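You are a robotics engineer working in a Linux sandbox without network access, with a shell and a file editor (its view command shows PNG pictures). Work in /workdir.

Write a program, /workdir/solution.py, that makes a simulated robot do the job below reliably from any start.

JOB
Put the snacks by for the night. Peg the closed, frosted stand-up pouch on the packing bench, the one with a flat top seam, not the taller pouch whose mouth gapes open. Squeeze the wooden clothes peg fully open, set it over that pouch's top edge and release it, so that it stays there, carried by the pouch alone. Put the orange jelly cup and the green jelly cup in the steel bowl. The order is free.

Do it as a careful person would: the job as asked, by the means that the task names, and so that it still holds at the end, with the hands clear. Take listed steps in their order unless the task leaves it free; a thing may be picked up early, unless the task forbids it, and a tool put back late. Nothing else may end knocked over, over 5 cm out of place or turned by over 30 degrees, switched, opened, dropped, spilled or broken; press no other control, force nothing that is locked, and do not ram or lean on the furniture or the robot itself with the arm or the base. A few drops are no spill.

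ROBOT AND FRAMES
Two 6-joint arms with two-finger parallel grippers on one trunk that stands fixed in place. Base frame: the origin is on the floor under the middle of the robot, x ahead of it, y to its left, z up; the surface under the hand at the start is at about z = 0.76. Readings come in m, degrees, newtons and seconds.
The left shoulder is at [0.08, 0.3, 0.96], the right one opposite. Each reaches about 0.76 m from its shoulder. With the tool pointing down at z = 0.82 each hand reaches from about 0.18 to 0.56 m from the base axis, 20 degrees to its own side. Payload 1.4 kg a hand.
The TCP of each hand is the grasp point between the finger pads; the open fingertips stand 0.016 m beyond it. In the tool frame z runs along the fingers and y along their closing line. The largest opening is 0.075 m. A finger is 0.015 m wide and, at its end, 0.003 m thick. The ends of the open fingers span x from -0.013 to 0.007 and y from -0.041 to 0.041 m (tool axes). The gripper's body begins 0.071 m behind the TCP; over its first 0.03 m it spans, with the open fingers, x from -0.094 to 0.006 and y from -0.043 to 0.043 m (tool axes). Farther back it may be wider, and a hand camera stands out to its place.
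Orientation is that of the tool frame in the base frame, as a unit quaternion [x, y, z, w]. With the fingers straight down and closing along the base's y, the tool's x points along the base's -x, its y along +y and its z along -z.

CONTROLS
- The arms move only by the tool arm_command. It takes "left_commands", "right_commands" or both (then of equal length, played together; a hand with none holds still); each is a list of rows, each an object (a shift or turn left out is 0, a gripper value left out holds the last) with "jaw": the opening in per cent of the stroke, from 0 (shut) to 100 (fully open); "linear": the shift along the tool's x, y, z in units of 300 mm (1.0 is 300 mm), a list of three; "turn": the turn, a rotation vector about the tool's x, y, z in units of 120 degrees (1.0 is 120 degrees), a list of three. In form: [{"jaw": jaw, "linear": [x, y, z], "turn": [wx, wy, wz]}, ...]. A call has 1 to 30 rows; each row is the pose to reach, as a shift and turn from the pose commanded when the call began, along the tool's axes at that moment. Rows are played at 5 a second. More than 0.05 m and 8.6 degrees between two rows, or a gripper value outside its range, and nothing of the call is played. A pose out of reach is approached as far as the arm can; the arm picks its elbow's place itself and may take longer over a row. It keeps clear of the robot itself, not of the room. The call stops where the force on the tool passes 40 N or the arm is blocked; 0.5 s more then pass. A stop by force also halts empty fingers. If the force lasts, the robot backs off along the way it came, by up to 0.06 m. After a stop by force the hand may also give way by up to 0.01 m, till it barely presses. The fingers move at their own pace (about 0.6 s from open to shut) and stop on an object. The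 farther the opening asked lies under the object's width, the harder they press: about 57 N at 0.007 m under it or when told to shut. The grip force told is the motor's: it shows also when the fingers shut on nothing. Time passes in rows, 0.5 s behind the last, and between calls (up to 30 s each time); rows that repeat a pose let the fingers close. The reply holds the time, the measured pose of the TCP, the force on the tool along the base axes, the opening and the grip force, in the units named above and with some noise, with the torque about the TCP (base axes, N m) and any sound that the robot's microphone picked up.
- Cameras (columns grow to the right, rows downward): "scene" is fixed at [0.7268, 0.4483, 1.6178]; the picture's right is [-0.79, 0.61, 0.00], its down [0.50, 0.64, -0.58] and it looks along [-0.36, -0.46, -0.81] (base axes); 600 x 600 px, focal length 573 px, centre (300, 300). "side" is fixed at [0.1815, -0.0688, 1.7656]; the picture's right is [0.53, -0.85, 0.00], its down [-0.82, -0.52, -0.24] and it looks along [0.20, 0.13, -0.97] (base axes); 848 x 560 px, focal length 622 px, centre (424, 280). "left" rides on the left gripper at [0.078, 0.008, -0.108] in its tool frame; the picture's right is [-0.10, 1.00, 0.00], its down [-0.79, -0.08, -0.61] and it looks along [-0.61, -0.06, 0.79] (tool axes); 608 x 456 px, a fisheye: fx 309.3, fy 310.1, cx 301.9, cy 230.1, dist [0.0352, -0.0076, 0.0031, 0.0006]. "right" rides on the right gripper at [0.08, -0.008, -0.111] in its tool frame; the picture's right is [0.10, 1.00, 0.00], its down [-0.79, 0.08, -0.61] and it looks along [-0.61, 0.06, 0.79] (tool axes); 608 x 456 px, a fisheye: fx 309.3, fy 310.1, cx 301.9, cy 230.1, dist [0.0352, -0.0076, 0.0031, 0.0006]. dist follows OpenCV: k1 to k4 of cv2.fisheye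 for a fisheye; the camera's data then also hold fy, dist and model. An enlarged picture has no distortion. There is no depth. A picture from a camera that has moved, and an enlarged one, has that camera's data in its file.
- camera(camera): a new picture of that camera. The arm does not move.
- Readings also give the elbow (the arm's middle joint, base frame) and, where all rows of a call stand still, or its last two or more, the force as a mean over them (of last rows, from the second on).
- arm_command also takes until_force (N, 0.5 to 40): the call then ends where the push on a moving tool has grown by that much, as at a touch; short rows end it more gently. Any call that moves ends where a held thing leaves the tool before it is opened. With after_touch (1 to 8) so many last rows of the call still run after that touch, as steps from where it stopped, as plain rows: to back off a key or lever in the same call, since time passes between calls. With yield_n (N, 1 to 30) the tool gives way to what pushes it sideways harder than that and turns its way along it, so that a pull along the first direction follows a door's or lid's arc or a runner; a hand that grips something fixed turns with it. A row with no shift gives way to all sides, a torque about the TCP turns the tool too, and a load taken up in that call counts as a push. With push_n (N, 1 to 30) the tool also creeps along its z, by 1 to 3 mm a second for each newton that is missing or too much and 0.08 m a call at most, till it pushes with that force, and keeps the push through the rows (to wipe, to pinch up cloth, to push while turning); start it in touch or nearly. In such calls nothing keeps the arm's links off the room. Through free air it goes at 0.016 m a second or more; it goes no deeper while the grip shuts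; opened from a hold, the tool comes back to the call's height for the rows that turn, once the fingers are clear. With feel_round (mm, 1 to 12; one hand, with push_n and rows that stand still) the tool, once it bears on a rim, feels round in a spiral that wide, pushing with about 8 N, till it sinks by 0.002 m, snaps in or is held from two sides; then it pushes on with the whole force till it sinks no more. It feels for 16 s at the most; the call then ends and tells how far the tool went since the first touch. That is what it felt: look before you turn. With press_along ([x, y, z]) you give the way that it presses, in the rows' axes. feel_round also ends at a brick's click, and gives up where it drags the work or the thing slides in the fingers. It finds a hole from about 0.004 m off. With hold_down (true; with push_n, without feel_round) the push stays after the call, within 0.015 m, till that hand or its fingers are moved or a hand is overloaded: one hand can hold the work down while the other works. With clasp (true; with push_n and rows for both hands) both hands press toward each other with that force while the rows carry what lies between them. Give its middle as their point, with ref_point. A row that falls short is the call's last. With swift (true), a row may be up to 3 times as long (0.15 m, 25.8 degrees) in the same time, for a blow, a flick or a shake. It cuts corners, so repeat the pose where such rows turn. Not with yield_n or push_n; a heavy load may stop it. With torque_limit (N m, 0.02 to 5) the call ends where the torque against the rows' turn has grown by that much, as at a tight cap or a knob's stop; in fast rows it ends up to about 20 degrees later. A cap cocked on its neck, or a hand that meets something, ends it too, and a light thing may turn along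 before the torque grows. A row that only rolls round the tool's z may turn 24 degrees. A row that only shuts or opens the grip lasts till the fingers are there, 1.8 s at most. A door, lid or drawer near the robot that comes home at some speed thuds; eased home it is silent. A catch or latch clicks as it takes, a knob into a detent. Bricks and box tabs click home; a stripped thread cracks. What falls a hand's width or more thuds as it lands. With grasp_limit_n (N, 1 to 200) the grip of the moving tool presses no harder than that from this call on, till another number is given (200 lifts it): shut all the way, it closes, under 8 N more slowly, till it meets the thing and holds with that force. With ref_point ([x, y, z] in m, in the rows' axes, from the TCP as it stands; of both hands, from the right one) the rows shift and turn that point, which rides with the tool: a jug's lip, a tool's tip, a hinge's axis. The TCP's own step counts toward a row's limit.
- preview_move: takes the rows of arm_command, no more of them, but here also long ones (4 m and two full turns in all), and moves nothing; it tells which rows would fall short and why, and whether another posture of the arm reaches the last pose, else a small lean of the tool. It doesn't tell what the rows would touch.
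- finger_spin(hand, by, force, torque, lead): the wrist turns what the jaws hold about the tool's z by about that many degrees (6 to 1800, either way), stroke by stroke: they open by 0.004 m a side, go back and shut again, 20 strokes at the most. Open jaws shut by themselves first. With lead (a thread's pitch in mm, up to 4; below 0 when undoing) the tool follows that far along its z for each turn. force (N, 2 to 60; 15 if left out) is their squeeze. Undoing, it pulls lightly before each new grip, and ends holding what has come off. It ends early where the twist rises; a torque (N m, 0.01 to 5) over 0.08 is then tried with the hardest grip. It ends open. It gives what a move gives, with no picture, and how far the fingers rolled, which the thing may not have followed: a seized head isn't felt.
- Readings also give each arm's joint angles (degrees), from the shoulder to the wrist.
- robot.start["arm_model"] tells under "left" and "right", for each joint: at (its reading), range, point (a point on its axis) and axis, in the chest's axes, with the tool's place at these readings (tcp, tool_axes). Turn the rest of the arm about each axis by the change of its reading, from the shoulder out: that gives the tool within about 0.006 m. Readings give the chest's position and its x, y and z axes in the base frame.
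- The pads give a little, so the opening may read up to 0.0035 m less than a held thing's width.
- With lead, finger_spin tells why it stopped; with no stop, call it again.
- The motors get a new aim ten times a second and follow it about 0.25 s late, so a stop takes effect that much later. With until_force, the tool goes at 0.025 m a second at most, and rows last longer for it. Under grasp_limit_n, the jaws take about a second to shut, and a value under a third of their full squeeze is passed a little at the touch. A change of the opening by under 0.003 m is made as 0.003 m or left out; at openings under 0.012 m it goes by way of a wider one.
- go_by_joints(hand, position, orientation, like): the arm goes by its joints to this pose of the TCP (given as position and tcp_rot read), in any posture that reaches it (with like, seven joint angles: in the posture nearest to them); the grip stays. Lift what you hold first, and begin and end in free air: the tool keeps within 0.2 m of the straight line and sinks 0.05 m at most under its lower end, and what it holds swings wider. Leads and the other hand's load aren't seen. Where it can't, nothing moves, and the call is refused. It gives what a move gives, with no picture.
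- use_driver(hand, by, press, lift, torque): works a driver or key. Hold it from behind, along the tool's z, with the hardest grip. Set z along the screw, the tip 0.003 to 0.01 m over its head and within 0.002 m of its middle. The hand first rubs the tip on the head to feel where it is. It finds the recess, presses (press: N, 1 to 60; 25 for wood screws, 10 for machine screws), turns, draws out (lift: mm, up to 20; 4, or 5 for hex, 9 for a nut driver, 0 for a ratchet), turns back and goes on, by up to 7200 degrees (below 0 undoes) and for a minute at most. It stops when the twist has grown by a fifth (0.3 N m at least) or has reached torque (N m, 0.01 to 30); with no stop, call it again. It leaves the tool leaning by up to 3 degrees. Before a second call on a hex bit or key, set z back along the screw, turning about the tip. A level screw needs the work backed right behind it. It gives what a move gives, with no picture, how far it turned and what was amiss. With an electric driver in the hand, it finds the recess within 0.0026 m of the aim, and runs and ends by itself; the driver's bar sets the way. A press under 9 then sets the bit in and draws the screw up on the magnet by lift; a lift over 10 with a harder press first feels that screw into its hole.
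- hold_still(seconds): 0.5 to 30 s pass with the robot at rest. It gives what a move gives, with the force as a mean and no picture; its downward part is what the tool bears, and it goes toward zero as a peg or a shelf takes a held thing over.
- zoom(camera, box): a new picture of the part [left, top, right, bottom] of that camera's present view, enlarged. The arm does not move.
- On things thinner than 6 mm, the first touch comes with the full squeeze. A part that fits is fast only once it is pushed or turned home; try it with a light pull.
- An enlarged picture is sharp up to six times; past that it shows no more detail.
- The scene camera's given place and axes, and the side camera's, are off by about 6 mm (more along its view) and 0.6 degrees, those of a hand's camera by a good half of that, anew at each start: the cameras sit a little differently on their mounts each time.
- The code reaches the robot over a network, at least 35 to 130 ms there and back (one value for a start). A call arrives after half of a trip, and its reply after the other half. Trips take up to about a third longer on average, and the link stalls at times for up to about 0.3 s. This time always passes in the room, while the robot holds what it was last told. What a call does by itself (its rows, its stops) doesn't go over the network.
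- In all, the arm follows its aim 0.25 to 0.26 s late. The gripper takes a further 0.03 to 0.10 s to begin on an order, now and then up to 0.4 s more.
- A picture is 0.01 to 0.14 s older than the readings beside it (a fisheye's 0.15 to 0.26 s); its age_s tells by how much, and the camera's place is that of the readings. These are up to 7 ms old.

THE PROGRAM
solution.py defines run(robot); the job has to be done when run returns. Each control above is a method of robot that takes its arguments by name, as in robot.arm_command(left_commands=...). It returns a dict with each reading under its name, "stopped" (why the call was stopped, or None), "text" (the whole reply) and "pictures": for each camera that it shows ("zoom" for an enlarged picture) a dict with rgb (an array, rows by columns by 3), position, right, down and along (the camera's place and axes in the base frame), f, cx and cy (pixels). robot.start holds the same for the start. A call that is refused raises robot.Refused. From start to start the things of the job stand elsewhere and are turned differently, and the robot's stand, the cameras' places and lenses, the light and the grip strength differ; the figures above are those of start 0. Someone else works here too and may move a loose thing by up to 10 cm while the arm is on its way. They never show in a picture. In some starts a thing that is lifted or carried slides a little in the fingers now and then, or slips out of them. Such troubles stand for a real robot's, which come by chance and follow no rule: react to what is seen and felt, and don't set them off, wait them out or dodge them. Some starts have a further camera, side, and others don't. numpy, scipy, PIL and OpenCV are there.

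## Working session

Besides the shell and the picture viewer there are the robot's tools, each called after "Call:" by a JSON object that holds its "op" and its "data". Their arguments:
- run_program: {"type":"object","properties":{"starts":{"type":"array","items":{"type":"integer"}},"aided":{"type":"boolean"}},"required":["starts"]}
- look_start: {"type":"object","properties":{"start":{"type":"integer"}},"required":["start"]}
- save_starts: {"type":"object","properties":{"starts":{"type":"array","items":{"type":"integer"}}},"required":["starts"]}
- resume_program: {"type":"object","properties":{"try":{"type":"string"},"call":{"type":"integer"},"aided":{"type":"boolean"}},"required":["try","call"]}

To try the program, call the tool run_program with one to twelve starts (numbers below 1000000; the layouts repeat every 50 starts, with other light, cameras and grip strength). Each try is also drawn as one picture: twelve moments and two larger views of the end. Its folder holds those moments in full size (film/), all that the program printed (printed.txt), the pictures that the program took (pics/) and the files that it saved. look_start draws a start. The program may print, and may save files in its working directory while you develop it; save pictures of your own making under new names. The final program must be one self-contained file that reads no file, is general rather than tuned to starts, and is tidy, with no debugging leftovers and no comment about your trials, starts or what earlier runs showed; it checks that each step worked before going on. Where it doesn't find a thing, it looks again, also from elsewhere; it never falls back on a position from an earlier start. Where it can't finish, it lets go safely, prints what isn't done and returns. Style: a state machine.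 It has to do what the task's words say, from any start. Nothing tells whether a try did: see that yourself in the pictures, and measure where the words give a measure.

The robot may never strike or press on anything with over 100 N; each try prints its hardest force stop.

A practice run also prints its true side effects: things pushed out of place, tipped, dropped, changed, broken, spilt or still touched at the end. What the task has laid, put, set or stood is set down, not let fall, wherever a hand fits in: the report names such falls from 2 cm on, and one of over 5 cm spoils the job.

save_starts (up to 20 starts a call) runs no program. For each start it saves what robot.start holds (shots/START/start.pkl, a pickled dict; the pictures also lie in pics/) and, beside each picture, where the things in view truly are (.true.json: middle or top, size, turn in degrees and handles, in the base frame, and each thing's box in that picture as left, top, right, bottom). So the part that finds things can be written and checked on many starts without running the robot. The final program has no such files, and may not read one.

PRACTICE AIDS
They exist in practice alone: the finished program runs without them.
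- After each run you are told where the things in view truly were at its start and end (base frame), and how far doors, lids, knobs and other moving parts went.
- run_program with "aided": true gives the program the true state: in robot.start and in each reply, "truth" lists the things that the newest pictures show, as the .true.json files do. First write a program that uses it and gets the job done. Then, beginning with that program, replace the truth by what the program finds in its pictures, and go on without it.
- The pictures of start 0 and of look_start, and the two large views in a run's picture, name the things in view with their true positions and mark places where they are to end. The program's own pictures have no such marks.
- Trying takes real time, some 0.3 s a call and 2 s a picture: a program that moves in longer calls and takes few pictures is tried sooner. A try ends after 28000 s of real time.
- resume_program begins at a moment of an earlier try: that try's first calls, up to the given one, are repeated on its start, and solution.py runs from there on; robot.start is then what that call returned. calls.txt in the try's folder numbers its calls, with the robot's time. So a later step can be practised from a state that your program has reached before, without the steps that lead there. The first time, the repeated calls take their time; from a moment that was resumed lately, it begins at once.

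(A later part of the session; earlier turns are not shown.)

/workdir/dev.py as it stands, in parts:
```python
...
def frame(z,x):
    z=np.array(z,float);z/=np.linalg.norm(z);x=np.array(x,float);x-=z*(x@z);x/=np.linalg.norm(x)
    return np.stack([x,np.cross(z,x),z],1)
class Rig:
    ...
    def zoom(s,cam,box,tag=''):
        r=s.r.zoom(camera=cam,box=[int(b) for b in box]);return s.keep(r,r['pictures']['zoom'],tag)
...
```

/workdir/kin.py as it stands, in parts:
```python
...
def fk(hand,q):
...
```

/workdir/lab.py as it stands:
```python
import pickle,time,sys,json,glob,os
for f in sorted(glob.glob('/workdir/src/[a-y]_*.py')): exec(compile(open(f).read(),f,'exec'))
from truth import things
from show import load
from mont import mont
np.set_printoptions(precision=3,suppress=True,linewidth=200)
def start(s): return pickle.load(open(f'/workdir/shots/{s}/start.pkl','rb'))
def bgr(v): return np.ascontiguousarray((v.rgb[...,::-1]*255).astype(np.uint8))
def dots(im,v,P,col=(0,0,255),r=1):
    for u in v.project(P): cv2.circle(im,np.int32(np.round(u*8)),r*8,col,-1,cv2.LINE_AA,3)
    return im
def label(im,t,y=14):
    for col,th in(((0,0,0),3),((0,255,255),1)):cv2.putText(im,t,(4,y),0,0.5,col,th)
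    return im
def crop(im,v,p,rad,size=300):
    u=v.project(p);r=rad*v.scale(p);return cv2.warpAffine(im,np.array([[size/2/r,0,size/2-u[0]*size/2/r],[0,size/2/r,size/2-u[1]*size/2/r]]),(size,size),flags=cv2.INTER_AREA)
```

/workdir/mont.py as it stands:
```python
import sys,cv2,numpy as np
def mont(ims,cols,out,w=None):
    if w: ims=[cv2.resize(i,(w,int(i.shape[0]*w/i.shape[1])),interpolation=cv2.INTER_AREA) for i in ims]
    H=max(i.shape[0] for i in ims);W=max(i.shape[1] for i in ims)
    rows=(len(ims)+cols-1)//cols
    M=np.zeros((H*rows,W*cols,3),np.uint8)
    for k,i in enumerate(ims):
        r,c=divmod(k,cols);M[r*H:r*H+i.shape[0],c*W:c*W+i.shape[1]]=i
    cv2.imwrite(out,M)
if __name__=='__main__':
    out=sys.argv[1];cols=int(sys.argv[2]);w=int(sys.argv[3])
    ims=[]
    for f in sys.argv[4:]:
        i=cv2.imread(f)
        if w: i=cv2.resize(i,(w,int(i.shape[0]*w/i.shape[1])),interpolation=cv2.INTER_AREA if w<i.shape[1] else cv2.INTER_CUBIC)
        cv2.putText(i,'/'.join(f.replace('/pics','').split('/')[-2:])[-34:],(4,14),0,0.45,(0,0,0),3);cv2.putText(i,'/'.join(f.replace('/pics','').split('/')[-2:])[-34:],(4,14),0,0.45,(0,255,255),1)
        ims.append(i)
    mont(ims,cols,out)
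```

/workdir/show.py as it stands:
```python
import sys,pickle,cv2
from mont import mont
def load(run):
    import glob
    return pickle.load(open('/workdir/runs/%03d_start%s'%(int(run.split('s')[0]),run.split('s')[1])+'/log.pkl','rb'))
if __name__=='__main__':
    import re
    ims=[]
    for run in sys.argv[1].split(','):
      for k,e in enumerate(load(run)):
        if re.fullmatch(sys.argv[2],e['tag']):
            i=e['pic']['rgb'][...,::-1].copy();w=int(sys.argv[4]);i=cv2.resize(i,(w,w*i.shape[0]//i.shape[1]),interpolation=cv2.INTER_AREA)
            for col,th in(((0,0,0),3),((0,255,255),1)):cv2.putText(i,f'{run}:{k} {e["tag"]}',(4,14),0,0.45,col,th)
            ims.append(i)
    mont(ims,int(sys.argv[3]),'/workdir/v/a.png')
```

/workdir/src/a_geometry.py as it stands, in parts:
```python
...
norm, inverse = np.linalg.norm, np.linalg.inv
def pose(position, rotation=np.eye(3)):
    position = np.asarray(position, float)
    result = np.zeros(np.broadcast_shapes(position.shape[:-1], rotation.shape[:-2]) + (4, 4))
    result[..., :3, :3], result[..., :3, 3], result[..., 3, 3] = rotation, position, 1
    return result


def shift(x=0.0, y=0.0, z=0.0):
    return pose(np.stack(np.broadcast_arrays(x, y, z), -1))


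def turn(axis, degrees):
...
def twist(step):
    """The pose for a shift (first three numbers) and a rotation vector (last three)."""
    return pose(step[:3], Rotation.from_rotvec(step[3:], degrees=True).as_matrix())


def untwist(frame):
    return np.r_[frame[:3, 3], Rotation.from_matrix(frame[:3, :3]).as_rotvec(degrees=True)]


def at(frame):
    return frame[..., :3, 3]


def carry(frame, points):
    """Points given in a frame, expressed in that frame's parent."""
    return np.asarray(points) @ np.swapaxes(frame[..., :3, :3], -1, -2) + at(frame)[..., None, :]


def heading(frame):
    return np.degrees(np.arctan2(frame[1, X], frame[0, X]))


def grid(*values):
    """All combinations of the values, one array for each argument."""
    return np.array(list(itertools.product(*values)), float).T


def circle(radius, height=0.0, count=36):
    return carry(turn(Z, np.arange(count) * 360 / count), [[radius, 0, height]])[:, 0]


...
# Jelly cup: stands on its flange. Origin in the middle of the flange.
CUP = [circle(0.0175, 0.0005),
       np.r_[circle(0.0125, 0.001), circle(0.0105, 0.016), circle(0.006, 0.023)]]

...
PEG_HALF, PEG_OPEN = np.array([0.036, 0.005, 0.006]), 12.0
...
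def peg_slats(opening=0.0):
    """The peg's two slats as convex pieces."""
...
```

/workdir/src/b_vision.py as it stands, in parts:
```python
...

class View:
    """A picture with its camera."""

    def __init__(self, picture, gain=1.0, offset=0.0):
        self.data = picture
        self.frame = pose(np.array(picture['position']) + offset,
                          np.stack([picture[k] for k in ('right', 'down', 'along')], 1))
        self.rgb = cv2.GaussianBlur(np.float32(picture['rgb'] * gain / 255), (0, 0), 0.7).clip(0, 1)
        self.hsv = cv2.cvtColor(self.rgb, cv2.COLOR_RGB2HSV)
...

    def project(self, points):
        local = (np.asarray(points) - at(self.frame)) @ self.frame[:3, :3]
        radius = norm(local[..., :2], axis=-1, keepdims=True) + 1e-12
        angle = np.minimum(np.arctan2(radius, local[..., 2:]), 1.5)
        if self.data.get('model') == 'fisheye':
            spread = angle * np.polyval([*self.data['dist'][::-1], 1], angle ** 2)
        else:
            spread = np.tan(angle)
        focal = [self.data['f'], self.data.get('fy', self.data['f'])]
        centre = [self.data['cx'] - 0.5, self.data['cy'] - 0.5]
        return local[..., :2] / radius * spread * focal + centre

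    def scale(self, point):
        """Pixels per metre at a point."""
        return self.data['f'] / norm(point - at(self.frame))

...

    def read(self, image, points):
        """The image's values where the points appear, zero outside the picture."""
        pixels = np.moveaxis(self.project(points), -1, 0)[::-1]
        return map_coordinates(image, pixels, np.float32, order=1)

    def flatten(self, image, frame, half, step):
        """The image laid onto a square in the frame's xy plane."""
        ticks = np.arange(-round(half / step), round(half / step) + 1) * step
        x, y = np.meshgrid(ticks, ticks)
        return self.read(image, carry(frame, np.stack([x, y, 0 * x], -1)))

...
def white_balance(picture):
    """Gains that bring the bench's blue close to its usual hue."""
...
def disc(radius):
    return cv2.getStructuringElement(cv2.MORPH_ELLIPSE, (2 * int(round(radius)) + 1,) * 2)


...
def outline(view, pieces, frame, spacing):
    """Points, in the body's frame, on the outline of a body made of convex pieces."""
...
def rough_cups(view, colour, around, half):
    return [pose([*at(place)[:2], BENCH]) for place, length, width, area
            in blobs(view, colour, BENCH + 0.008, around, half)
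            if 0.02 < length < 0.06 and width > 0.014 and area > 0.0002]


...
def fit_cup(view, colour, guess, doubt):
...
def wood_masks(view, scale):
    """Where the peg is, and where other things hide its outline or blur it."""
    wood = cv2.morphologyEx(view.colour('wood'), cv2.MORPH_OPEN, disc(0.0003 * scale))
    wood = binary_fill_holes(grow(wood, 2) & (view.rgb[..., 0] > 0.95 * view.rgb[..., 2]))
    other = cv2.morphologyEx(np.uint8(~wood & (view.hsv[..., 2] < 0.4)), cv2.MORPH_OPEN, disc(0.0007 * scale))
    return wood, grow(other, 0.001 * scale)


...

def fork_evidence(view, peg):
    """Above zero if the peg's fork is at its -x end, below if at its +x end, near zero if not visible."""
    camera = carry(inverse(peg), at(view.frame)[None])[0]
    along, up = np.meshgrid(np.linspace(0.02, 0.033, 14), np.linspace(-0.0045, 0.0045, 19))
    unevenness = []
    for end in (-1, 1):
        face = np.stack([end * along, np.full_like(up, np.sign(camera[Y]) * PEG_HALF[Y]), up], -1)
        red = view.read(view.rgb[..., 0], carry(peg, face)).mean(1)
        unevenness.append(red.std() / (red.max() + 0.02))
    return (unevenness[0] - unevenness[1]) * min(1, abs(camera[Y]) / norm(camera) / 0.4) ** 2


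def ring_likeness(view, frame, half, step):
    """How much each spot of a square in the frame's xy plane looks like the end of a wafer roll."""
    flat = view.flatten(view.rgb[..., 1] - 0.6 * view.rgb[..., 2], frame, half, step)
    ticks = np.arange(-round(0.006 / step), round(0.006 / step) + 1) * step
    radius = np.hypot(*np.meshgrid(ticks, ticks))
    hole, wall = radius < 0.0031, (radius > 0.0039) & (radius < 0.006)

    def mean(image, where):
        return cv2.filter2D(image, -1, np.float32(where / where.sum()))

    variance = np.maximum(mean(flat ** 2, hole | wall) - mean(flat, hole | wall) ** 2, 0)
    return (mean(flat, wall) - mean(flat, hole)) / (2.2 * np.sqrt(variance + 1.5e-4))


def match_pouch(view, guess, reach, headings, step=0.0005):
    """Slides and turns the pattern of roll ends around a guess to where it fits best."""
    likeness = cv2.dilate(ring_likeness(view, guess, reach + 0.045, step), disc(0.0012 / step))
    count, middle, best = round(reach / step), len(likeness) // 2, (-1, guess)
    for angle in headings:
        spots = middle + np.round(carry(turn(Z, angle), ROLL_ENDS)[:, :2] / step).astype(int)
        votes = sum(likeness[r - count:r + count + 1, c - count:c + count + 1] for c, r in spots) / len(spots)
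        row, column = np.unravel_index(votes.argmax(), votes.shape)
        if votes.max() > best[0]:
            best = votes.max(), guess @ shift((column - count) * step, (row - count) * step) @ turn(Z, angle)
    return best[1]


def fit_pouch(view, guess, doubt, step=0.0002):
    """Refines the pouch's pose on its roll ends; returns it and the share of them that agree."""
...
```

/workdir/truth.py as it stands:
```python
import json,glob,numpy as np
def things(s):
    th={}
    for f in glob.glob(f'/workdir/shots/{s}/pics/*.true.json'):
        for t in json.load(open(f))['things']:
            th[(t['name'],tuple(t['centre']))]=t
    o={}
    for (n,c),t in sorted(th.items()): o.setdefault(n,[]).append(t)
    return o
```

View /workdir/v/a.png

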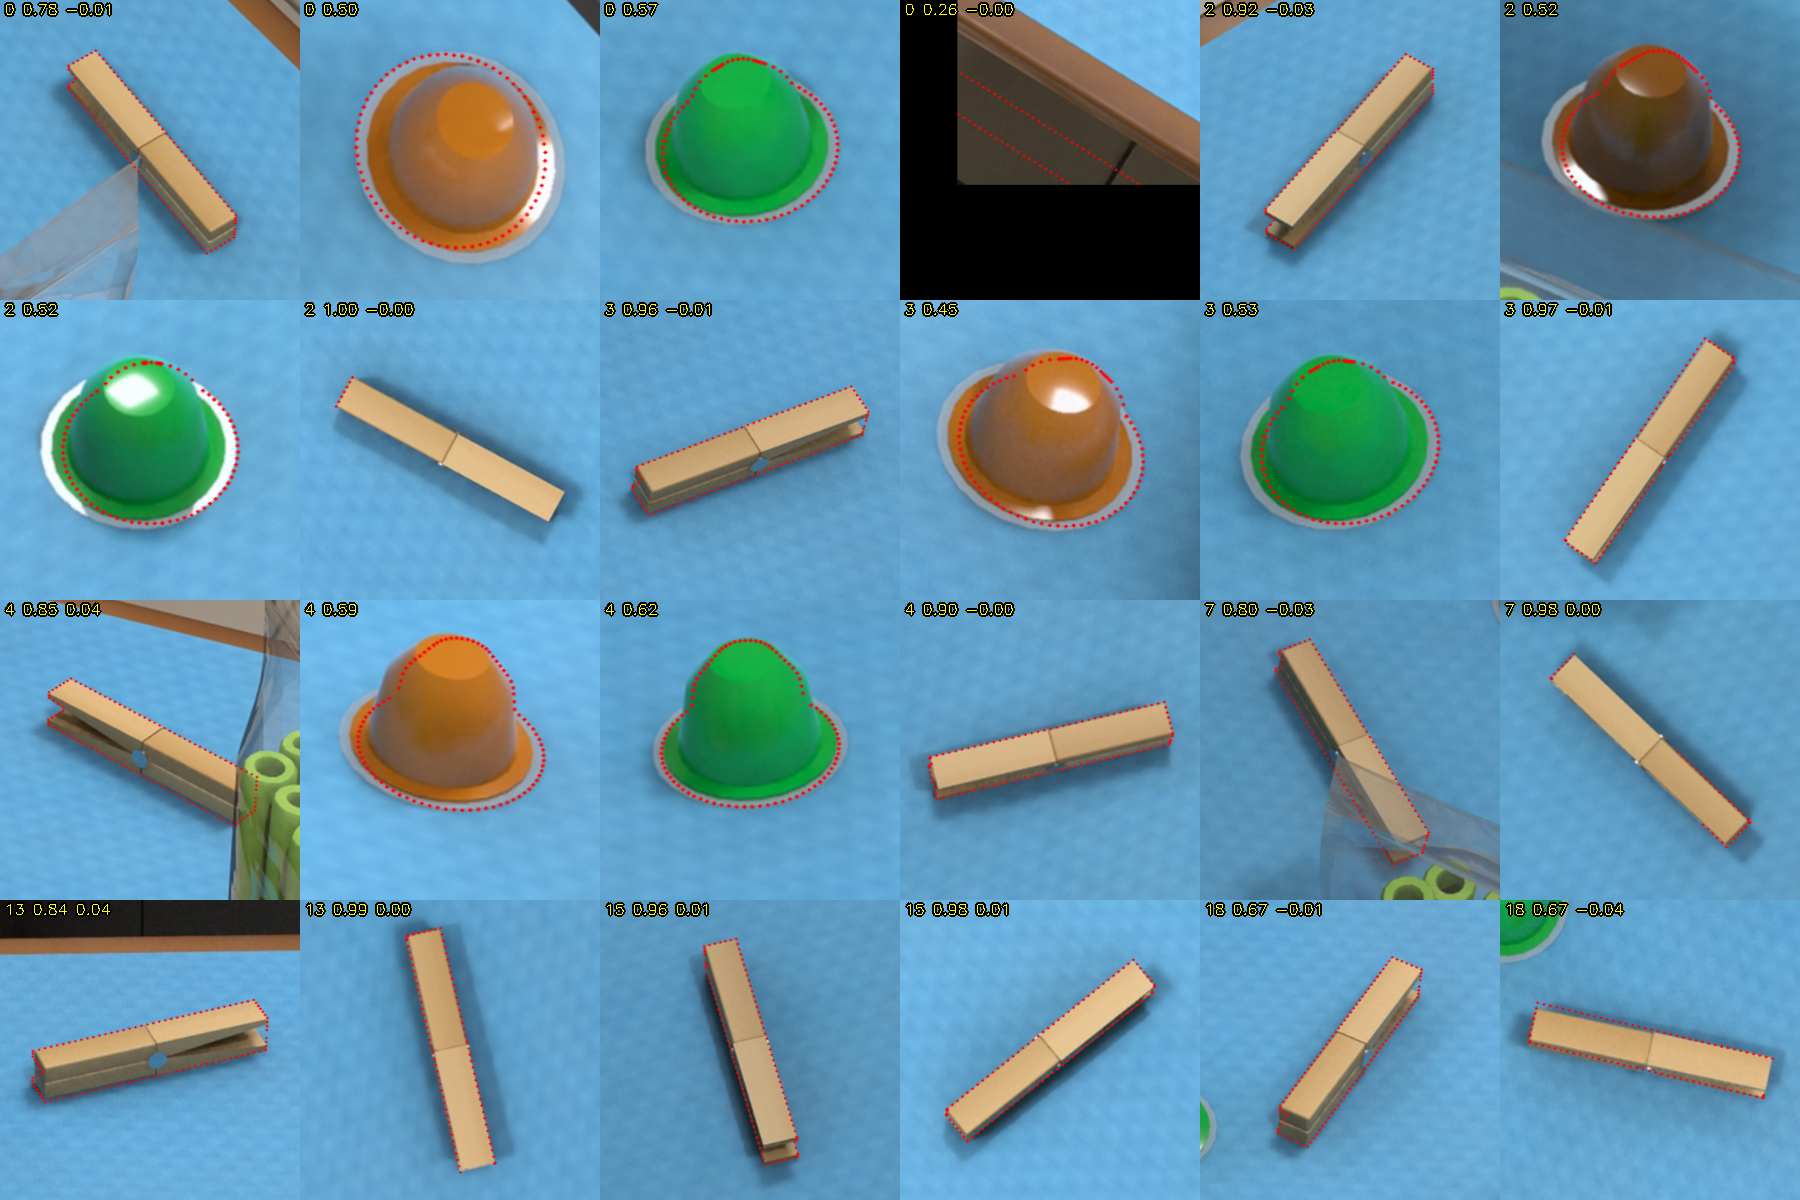

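```bash
cd /workdir; cat > t9.py <<'E'
from lab import *
import lab
from scipy.optimize import minimize
D=[]
for s in(0,2,3,4,7,13,15,18):
    st=start(s);T=things(s)
    for e in load(f'7s{s}'):
        if e['tag']=='cup':
            v=View(e['pic'],white_balance(st['pictures']['scene']))
            for col in('green','orange'):
                for t in T['jelly cup']:
                    for c in rough_cups(v,col,t['centre'],0.05): D.append((v,col,c))
def model(x): return [circle(x[0],0.0005),np.r_[circle(x[1],0.001),circle(x[2],x[3]),circle(x[4],x[5])]]
x=np.array([0.0193,0.0137,0.0118,0.016,0.0068,0.023])
store=[]
orig=lab.fit_outline
def spy(view,mask,*a):
    m=mask.astype(np.uint8);store.append((cv2.distanceTransform(1-m,cv2.DIST_L2,0)-cv2.distanceTransform(m,cv2.DIST_L2,0)+m-0.5));return orig(view,mask,*a)
lab.fit_outline=spy
for it in range(3):
    lab.CUP=model(x);store.clear();F=[fit_cup(v,col,c,[.005,.005,.0003,.3,.3,1]) for v,col,c in D];print(np.round([q for f,q in F],2))
    def cost(y):
        M=model(y/1000);return np.mean([np.mean(np.log1p((v.read(E,carry(f,outline(v,M,f,0.002)))/v.scale(at(f))/0.0004)**2)) for (v,_,_),(f,q),E in list(zip(D,F,store))[::2]])
    r=minimize(cost,x*1000,method='Nelder-Mead',options=dict(maxfev=90));x=r.x/1000;print(r.x,r.fun)
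E
python3 t9.py
cat > t10.py <<'E'
from lab import *
R=[]
for s in range(20):
    st=start(s)
    for h in('left','right'):
        p=st['pictures'][h];v=View(p,white_balance(p));tool=pose(st[h+'_position'],Rotation.from_quat(st[h+'_tcp_rot']).as_matrix());w=st[h+'_width']
        # virtual plane through the tips, facing the camera
        cam=carry(inverse(tool),at(v.frame)[None])[0];o=[]
        for sg in(-1,1):
            fr=tool@shift(0.005,sg*(w/2+0.0015),0.016)@turn(Y,-31)
            I=v.flatten(v.rgb[...,2],fr,0.014,0.0001);d=I<0.5*(np.percentile(I,70)+np.percentile(I,1))
            n,lab_=cv2.connectedComponents(d.astype(np.uint8));k=np.bincount(lab_[:,0][lab_[:,0]>0]).argmax();r,c=np.nonzero(lab_==k);top=c>c.max()-8
            o+=[(c.max()-140)/10,(r[top].mean()-140)/10]
        R.append(np.r_[o,cam*1000]);print(s,h,np.round(R[-1],1),end='\n' if h=='right' else '  ')
R=np.array(R);print(R[::2].mean(0),R[1::2].mean(0),R.std(0));print('sep',(R[:,3]-R[:,1]).mean(),(R[:,3]-R[:,1]).std(),'roll',(R[:,2]-R[:,0]).std())
E
python3 t10.py | tail -12
```

```text
[0.9  0.95 0.93 0.97 1.   0.96 1.   0.98 0.9  0.84 1.   0.95 0.97 0.98 0.97 0.91]
[19.494 13.963 12.021 16.016  6.901 22.611] 0.3111799640947551
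[0.89 0.89 0.93 0.95 1.   0.95 1.   0.96 0.9  0.76 1.   0.94 0.93 0.96 0.97 0.9 ]
[19.531 14.633 12.02  15.935  6.941 22.556] 0.29720118495392545
[0.89 0.9  0.93 0.95 1.   0.95 1.   0.96 0.91 0.77 1.   0.94 0.93 0.96 0.97 0.9 ]
[19.54  14.782 12.046 15.874  7.142 22.287] 0.29404454118484763
10 left [   5.3   -5.7    5.4   -5.4   80.3    8.5 -109.7]  10 right [   2.6   -0.    14.    -3.1   79.4   -7.9 -109.3]
11 left [   2.9   -1.9    3.1    2.    80.9    7.6 -110.3]  11 right [   4.     1.9    4.2    2.5   81.3   -7.7 -110.1]
12 left [  -2.5   -4.6   -2.8   -6.    80.1    7.3 -110.4]  12 right [   3.1   -4.5    3.    -3.7   80.3   -8.6 -109.8]
13 left [   0.8   -2.5    0.5   -1.4   80.1    7.  -110.6]  13 right [  -0.6   -2.2   -0.7   -1.    80.5   -8.8 -109.8]
14 left [   0.1   -1.9    0.    -2.1   79.7    7.5 -110.2]  14 right [   4.7    0.6    4.5    2.1   80.2   -8.2 -110. ]
15 left [   0.2   -1.7    0.4   -2.    79.9    7.3 -110.2]  15 right [   6.3   -0.6    6.     1.2   80.9   -8.7 -109.2]
16 left [  -0.1   -4.7    0.2   -3.7   80.4    7.3 -110.3]  16 right [   1.1   -0.7    2.1   -1.5   80.8   -8.6 -109.8]
17 left [   6.9    2.2    3.1    1.4   79.7    8.  -110.4]  17 right [   0.6   -2.9    0.3   -1.    80.1   -8.  -110. ]
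18 left [  -0.2    3.6   -0.4    3.5   80.     7.5 -110.4]  18 right [   4.    -2.7    4.1    0.7   80.    -9.  -109.8]
19 left [   0.4    2.7    0.1    2.9   80.4    8.4 -110.4]  19 right [  -0.8   -3.7   -0.7   -1.9   79.7   -7.5 -109.7]
[   0.965   -0.762    0.73    -0.692   80.207    7.715 -110.117] [   1.59    -1.517    2.11    -0.585   80.378   -8.025 -109.732] [2.455 2.504 3.088 2.491 0.617 7.889 0.562]
sep 0.5010356080281576 2.0778183656230422 roll 1.9163621134848183
```

```bash
cd /workdir; cat > t10.py <<'E'
from lab import *
ims=[]
for s in range(20):
    st=start(s)
    for h in('left','right'):
        p=st['pictures'][h];v=View(p,white_balance(p));tool=pose(st[h+'_position'],Rotation.from_quat(st[h+'_tcp_rot']).as_matrix());w=st[h+'_width']
        for sg in(-1,1):
            fr=tool@shift(0.005,sg*(w/2+0.0015),0.016)@turn(Y,-31)
            I=np.stack([v.flatten(v.rgb[...,k],fr,0.018,0.0003) for k in(2,1,0)],-1);ims.append(label(np.ascontiguousarray(np.rot90((I*255).astype(np.uint8))),f'{s}{h[0]}'))
mont(ims,16,'v/a.png')
E
python3 t10.py
```

```text
(no output)
```

View /workdir/v/a.png

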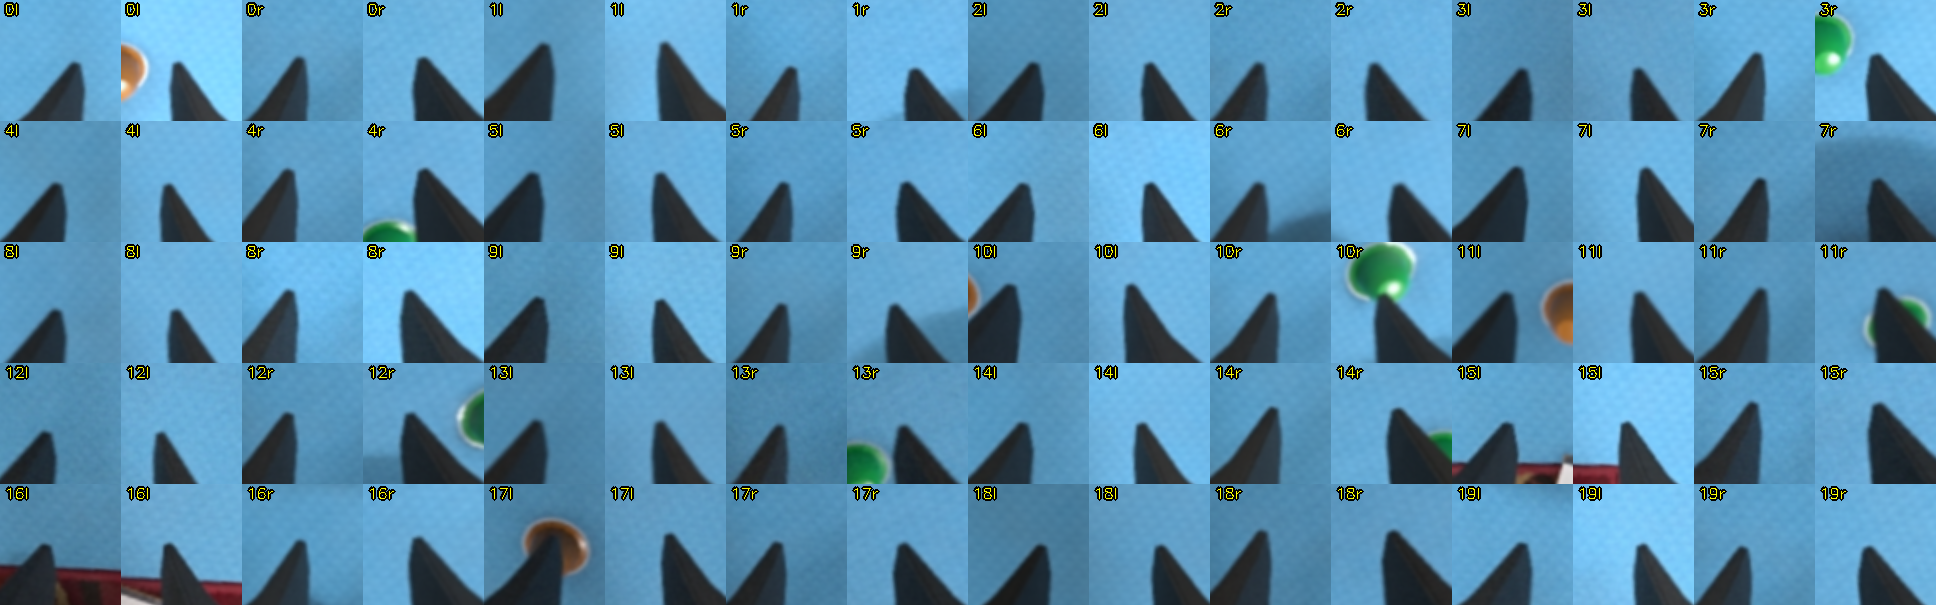

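```bash
cd /workdir; python3 - <<'E'
s=open('src/a_geometry.py').read()
s=s.replace("""CUP = [circle(0.0175, 0.0005),
       np.r_[circle(0.0125, 0.001), circle(0.0105, 0.016), circle(0.006, 0.023)]]""","""CUP = [circle(0.0195, 0.0005),
       np.r_[circle(0.0145, 0.001), circle(0.012, 0.016), circle(0.007, 0.0225)]]""")
s=s.replace('''def grid(*values):''','''def level(frame, height):
    """The frame stood upright at a height, with its place and heading kept."""
    return shift(frame[X, 3], frame[Y, 3], height) @ turn(Z, heading(frame))


def apart(a, b):
    """The level distance between two poses."""
    return norm(at(a)[..., :2] - at(b)[..., :2], axis=-1)


def grid(*values):''')
open('src/a_geometry.py','w').write(s)
s=open('src/b_vision.py').read()
a=s.index("class View:");b=s.index("    def project(")
s=s[:a]+'''class Lens:
    """A camera's place and projection."""

    def __init__(self, picture):
        self.data = picture
        self.size = np.array(picture['rgb'].shape[1::-1])
        self.frame = pose(picture['position'], np.stack([picture[k] for k in ('right', 'down', 'along')], 1))

'''+s[b:]
s=s.replace('''    def read(self, image, points):''','''
class View(Lens):
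    """A picture with its camera."""

    def __init__(self, picture, gain=1.0):
        super().__init__(picture)
        self.rgb = cv2.GaussianBlur(np.float32(picture['rgb'] * gain / 255), (0, 0), 0.7).clip(0, 1)
        self.hsv = cv2.cvtColor(self.rgb, cv2.COLOR_RGB2HSV)

    def read(self, image, points):''')
a=s.index("def fork_evidence");b=s.index("def ring_likeness")
s=s[:a]+'''def fork_evidence(view, peg):
    """Above zero if the gap between the peg's tails shows at its -x end, below if at its +x end."""
    facing = np.sign(carry(inverse(peg), [at(view.frame)])[0, Y]) * PEG_HALF[Y]

    def shade(along, across):
        points = grid(along, [facing], across).T
        return np.log(view.read(view.rgb[..., 0], carry(peg, points)) + 0.05)

    oddness = []
    for end in (-1, 1):
        wood = np.median(shade(end * np.linspace(0.006, 0.014, 9), (-0.004, -0.003, 0.003, 0.004)))
        gap = shade(end * np.linspace(0.02, 0.034, 15), (-0.002, -0.0015, -0.001, 0.001, 0.0015, 0.002))
        oddness.append(np.mean(abs(gap - wood)))
    return oddness[0] - oddness[1]


def match_peg(view, guess, reach, opening=0.0):
    """Slides the peg across the line of sight to where it covers the most wood."""
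    scale = view.scale(at(guess))
    wood, hidden = wood_masks(view, scale)
    score = np.where(wood, 1, np.where(hidden, 0, -1)).astype(np.float32)
    best = -np.inf, guess
    ticks = np.arange(-reach, reach + 1e-6, 0.0015)
    moves = grid(ticks, ticks, [0]).T @ view.frame[:3, :3].T
    for angle in (-8, -4, 0, 4, 8):
        turned = guess @ turn(Y, angle)
        inside = np.concatenate([(slat[:, None] + slat[None]).reshape(-1, 3) / 2 for slat in peg_slats(opening)])
        inside = 0.8 * inside + 0.2 * inside * [1, 0, 1]
        outside = grid(np.linspace(-0.04, 0.04, 11), [0], (-0.012, 0.012)).T
        outside = np.r_[outside, grid((-0.042, 0.042), [0], np.linspace(-0.005, 0.005, 5)).T]
        votes = sum(sign * view.read(score, carry(turned, points) + moves[:, None]).mean(1)
                    for sign, points in ((1, inside), (-0.6, outside)))
        if votes.max() > best[0]:
            best = votes.max(), pose(moves[votes.argmax()]) @ turned
    return best[1]


def find_fingertips(view, tool, width):
    """Where the corners of both fingertips appear, near where they should be; or None."""
    blue, green, red = view.rgb[..., 2], view.rgb[..., 1], view.rgb[..., 0]
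    brightness = view.hsv[..., 2] + 3 * np.maximum(np.maximum(red, green) - blue - 0.04, 0)
    half, step, tips = 0.016, 0.0001, []
    for side in (-1, 1):
        plane = tool @ shift(0.006, side * (width / 2 + 0.0016), 0.016) @ turn(Y, -31)
        flat = view.flatten(brightness, plane, half, step)
        dark = np.uint8(flat < np.mean(np.percentile(flat, (2, 60))))
        labels = cv2.connectedComponents(cv2.morphologyEx(dark, cv2.MORPH_OPEN, disc(3)))[1]
        base = labels[:, 0][labels[:, 0] > 0]
        if not len(base):
            return None
        rows, columns = np.nonzero(labels == np.bincount(base).argmax())
        seen = np.array([columns.max(), rows[columns > columns.max() - 8].mean()]) * step - half
        tips.append((at(plane), at(plane @ shift(*seen))))
    return np.swapaxes(tips, 0, 1)


'''+s[b:]
open('src/b_vision.py','w').write(s)
E
cat > src/c_arm.py <<'E'
# ------------------------------------------------------------------ the arms

class Setback(Exception):
    """A step did not work; the job goes on from a safe state."""


UPPER_ARM, FOREARM, WRIST, CRANK, HAND = 0.264, (0.245, 0.06), 0.074, 0.044, 0.1663
LIMITS = np.array([[-148, 173], [-88, 118], [2, 175], [-88, 88], [2, 178], [-118, 118]])
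FRICTION = np.array([0.15, 0.45, 0.2, 0.18, 0.08, 0.18])  # how far each joint stops short of its aim
HOME = np.array([-5.0, 3, 82, 78, 90, 0])
STROKE = 0.075
CAMERA = np.array([0.08, 0, -0.11])
FINGERS_DOWN = turn(Y, 180)

# Balls that cover the hand: x, y, z in the tool frame and radius. A finger's y counts from its pad.
FINGER_BALLS = 0.001 * np.array([
    (4, 2, 14, 2), (-4, 2, 14, 2), (3, 3, 4, 3.5), (-13, 3, 4, 3.5), (2, 5, -8, 5), (-23, 5, -8, 5),
    (-1, 8, -25, 8), (-22, 8, -25, 9), (-45, 8, -28, 8), (-5, 12, -45, 12), (-33, 12, -45, 13),
    (-60, 10, -42, 11), (-85, 10, -48, 10)])
BODY_BALLS = 0.001 * np.array(
    [(x, y, -68, 25) for x in (-76, -44, -12) for y in (-38, 0, 38)]
    + [(-44, 0, z, 38) for z in (-110, -150, -190, -230)]
    + [(-85, 0, -100, 25), (25, 0, -126, 16), (55, 0, -122, 16), (87, 0, -119, 28)])


class Arm:
    """Kinematics, body model and motion of one arm."""

    def __init__(self, link, name):
        self.link, self.name, self.side = link, name, 1 if name == 'left' else -1
        self.command = self.tool
        self.held = None

    @property
    def tool(self):
        readings = self.link.readings
        rotation = Rotation.from_quat(readings[f'{self.name}_tcp_rot']).as_matrix()
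        return pose(readings[f'{self.name}_position'], rotation)

    @property
    def joints(self):
        return self.solve(self.tool)[0]

    @property
    def width(self):
        return self.link.readings[f'{self.name}_width']

    def frames(self, joints):
        """The frames of shoulder, elbow, wrist, knuckle and tool."""
        q, side = np.moveaxis(joints, -1, 0), self.side
        shoulder = shift(0.06, 0.3 * side, 0.96) @ turn(Z, -side * q[0]) @ shift(0.02)
        elbow = shoulder @ turn(Y, q[1]) @ shift(z=UPPER_ARM)
        wrist = elbow @ turn(Y, q[2] - 90) @ shift(FOREARM[0], 0, FOREARM[1])
        knuckle = wrist @ turn(Y, q[3]) @ shift(WRIST)
        tool = knuckle @ turn(Z, side * (q[4] - 90)) @ turn(X, -side * q[5]) @ turn(Y, 90) @ shift(CRANK, 0, HAND)
        return shoulder, elbow, wrist, knuckle, tool

    def solve(self, tool):
        """Joint angles for tool poses, and the slack left: degrees to a limit or millimetres of reach."""
        knuckle = at(tool @ shift(-CRANK, 0, -HAND)) - [0.06, 0.3 * self.side, 0.96]
        yaw = np.degrees(np.arctan2(knuckle[..., Y], knuckle[..., X]))
        local = turn(Z, -yaw) @ tool
        pitch = np.arctan2(-local[..., Z, Z], local[..., X, Z])
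        out = norm(knuckle[..., :2], axis=-1) - 0.02 - WRIST * np.cos(pitch)
        up = knuckle[..., Z] + WRIST * np.sin(pitch)
        span, fore = np.hypot(out, up), np.hypot(*FOREARM)
        bend = np.arccos(np.clip((span ** 2 - UPPER_ARM ** 2 - fore ** 2) / (2 * UPPER_ARM * fore), -1, 1))
        lift = np.degrees(np.arctan2(out, up) - np.arctan2(fore * np.sin(bend), UPPER_ARM + fore * np.cos(bend)))
        elbow = np.degrees(bend + np.arctan2(FOREARM[1], FOREARM[0]))
        swing = np.degrees(np.arcsin(np.clip(local[..., Y, Z], -1, 1)))
        rest = turn(Z, -swing) @ turn(Y, -np.degrees(pitch)) @ local @ turn(Y, -90)
        roll = np.degrees(np.arctan2(rest[..., Z, Y], rest[..., Y, Y]))
        joints = np.stack([-self.side * yaw, lift, elbow, np.degrees(pitch) + 90 - lift - elbow,
                           90 + self.side * swing, -self.side * roll], -1)
        room = np.minimum(joints - LIMITS[:, 0], LIMITS[:, 1] - joints).min(-1)
        return joints, np.minimum(room, 1000 * (UPPER_ARM + fore - span))

    def balls(self, joints, width):
        """Middles and radii of balls that cover the arm; the first four are the fingertips."""
        shoulder, elbow, wrist, knuckle, tool = self.frames(joints)
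        finger = FINGER_BALLS + [0, width / 2, 0, 0]
        hand = np.r_[np.stack([finger, finger * [1, -1, 1, 1]], 1).reshape(-1, 4), BODY_BALLS]
        if self.held is not None:
            hand = np.r_[hand, self.held.balls]
        limbs = [at(a) + (at(b) - at(a)) * share for a, b in ((shoulder, elbow), (elbow, wrist))
                 for share in (0.25, 0.5, 0.75, 1)] + [at(knuckle @ shift(z=0.065))]
        radii = np.r_[hand[:, 3] + 0.04 * norm(hand[:, :3], axis=1), np.full(len(limbs), 0.055)]
        return np.concatenate([carry(tool, hand[:, :3]), np.stack(limbs, -2)], -2), radii

    def play(self, poses, jaw=None, **options):
        """Sends the poses as rows. Returns why the robot stopped, or None."""
        for first in range(0, len(poses), 30):
            steps = [untwist(inverse(self.command) @ target) for target in poses[first:first + 30]]
            rows = [{'linear': list(step[:3] / 0.3), 'turn': list(step[3:] / 120)} for step in steps]
            if jaw is not None:
                rows[0]['jaw'] = jaw
            stopped = self.link.move(**{f'{self.name}_commands': rows}, **options)
            self.command = self.tool if stopped else poses[first + len(rows) - 1]
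            if stopped:
                return stopped
        return None

    def follow(self, stations, pace=1.0, **options):
        """Goes through the joint positions, easing in and out. Returns why it stopped, or None."""
        path = through([self.solve(self.command)[0], *stations], 40)
        tools = self.frames(path)[-1]
        steps = np.array([untwist(step) for step in inverse(tools[:-1]) @ tools[1:]])
        rows = np.maximum(norm(steps[:, :3], axis=1) / 0.03, norm(steps[:, 3:], axis=1) / 5.2) / pace
        clock = np.r_[0, np.cumsum(rows + 1e-9)]
        count = int(clock[-1]) + 1
        times = clock[-1] * (1 - np.cos(np.pi * np.r_[1:count + 1, count] / count)) / 2
        joints = np.stack([np.interp(times, clock, angle) for angle in path.T], -1)
        return self.play(self.frames(joints)[-1], **options)

    def line(self, goal, pace=0.5, **options):
        """Goes straight to a pose, aiming beyond it by what friction takes."""
        start, here = self.tool, self.joints
        step = untwist(inverse(start) @ goal)
        count = int(norm(step[:3]) / 0.015) + 1
        path, slack = self.solve(np.array([start @ twist(step * k / count) for k in range(1, count + 1)]))
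        if slack[-1] < 0:
            raise Setback(f'the {self.name} arm cannot reach')
        lead = self.solve(self.command)[0] - here
        for k, moves in enumerate(np.diff(np.r_[[here], path], axis=0)):
            way = np.sign(moves)
            lead = np.where(abs(moves) > 0.06, way * np.maximum(FRICTION, way * lead), lead)
            path[k] += lead.clip(-1.2, 1.2)
        return self.follow(path, pace, **options)

    def place(self, goal, within=0.002, pace=0.5):
        """Goes straight to a pose and corrects until the readings agree."""
        for _ in range(5):
            error = untwist(inverse(self.tool) @ goal)
            if norm(error[:3]) < within and norm(error[3:]) < 1.5:
                return
            stopped = self.line(goal, pace)
            if stopped:
                raise Setback(f'the {self.name} arm stopped: {stopped}')

    def grip(self, width, force=200):
        self.play([self.command] * 3, 100 * width / STROKE, grasp_limit_n=force)
        return self.width


def through(stations, count):
    """Evenly spaced joint positions along a chain of stations."""
    legs = [np.linspace(a, b, count, endpoint=False) for a, b in zip(stations, stations[1:])]
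    return np.concatenate([*legs, stations[-1:]])


class Link:
    """The robot's latest readings, and its cameras with their corrections."""

    def __init__(self, robot):
        self.robot, self.readings = robot, robot.start
        self.arms = {name: Arm(self, name) for name in ('left', 'right')}
        pictures = robot.start['pictures']
        self.fixed = [name for name in ('side', 'scene') if name in pictures]
        self.gains = {name: white_balance(picture) for name, picture in pictures.items()}
        self.lenses = {name: Lens(picture) for name, picture in pictures.items()}
        self.mounts = {name: inverse(arm.tool) @ self.lenses[name].frame for name, arm in self.arms.items()}
        self.offsets = {name: np.zeros(3) for name in pictures}  # of a hand's camera: in the tool frame

    def move(self, **arguments):
        self.readings = self.robot.arm_command(**arguments)
        return self.readings['stopped']

    def correct(self, camera, frame):
        axes = self.arms[camera].tool[:3, :3] if camera in self.arms else np.eye(3)
        return pose(axes @ self.offsets[camera]) @ frame

    def lens(self, camera):
        lens = Lens(self.lenses[camera].data)
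        if camera in self.arms:
            lens.frame = self.arms[camera].tool @ self.mounts[camera]
        lens.frame = self.correct(camera, lens.frame)
        return lens

    def look(self, camera, point=None, radius=None):
        """A new picture: the whole view, or enlarged around a point."""
        if point is None:
            picture = self.robot.camera(camera=camera)['pictures'][camera]
        else:
            lens = self.lens(camera)
            half = np.clip(radius * lens.scale(point), 20, lens.size.min() / 2)
            middle = np.clip(lens.project(point), half, lens.size - half)
            box = [int(edge) for edge in (*(middle - half), *(middle + half))]
            picture = self.robot.zoom(camera=camera, box=box)['pictures']['zoom']
        view = View(picture, self.gains[camera])
        view.frame = self.correct(camera, view.frame)
        return view


E
cat > t11.py <<'E'
from lab import *
import kin
class L: readings=start(0)
rng=np.random.default_rng(0)
for n in('left','right'):
    a=Arm(L,n);q=rng.uniform([-60,-20,30,-80,20,-110],[60,80,140,80,160,110],(2000,6));T=a.frames(q)[-1];q2,sl=a.solve(T);e=abs(q2-q).max(1);print(n,np.mean(e<1e-6),abs(kin.fk(n,q[0])[0]-at(T[0])).max(),at(a.frames(HOME)[-1]),a.frames(HOME)[-1][:3,2],a.joints,a.balls(q[:3],0.03)[0].shape)
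E
python3 t11.py
```

```text
left 0.9915 2.220446049250313e-16 [0.36  0.326 1.062] [ 0.291  0.025 -0.956] [ 0.351 26.694 93.268 59.924 90.344 -0.222] (3, 52, 3)
right 0.9925 0.0 [ 0.36  -0.326  1.062] [ 0.291 -0.025 -0.956] [-0.255 26.766 93.382 60.539 90.346 -0.139] (3, 52, 3)
```

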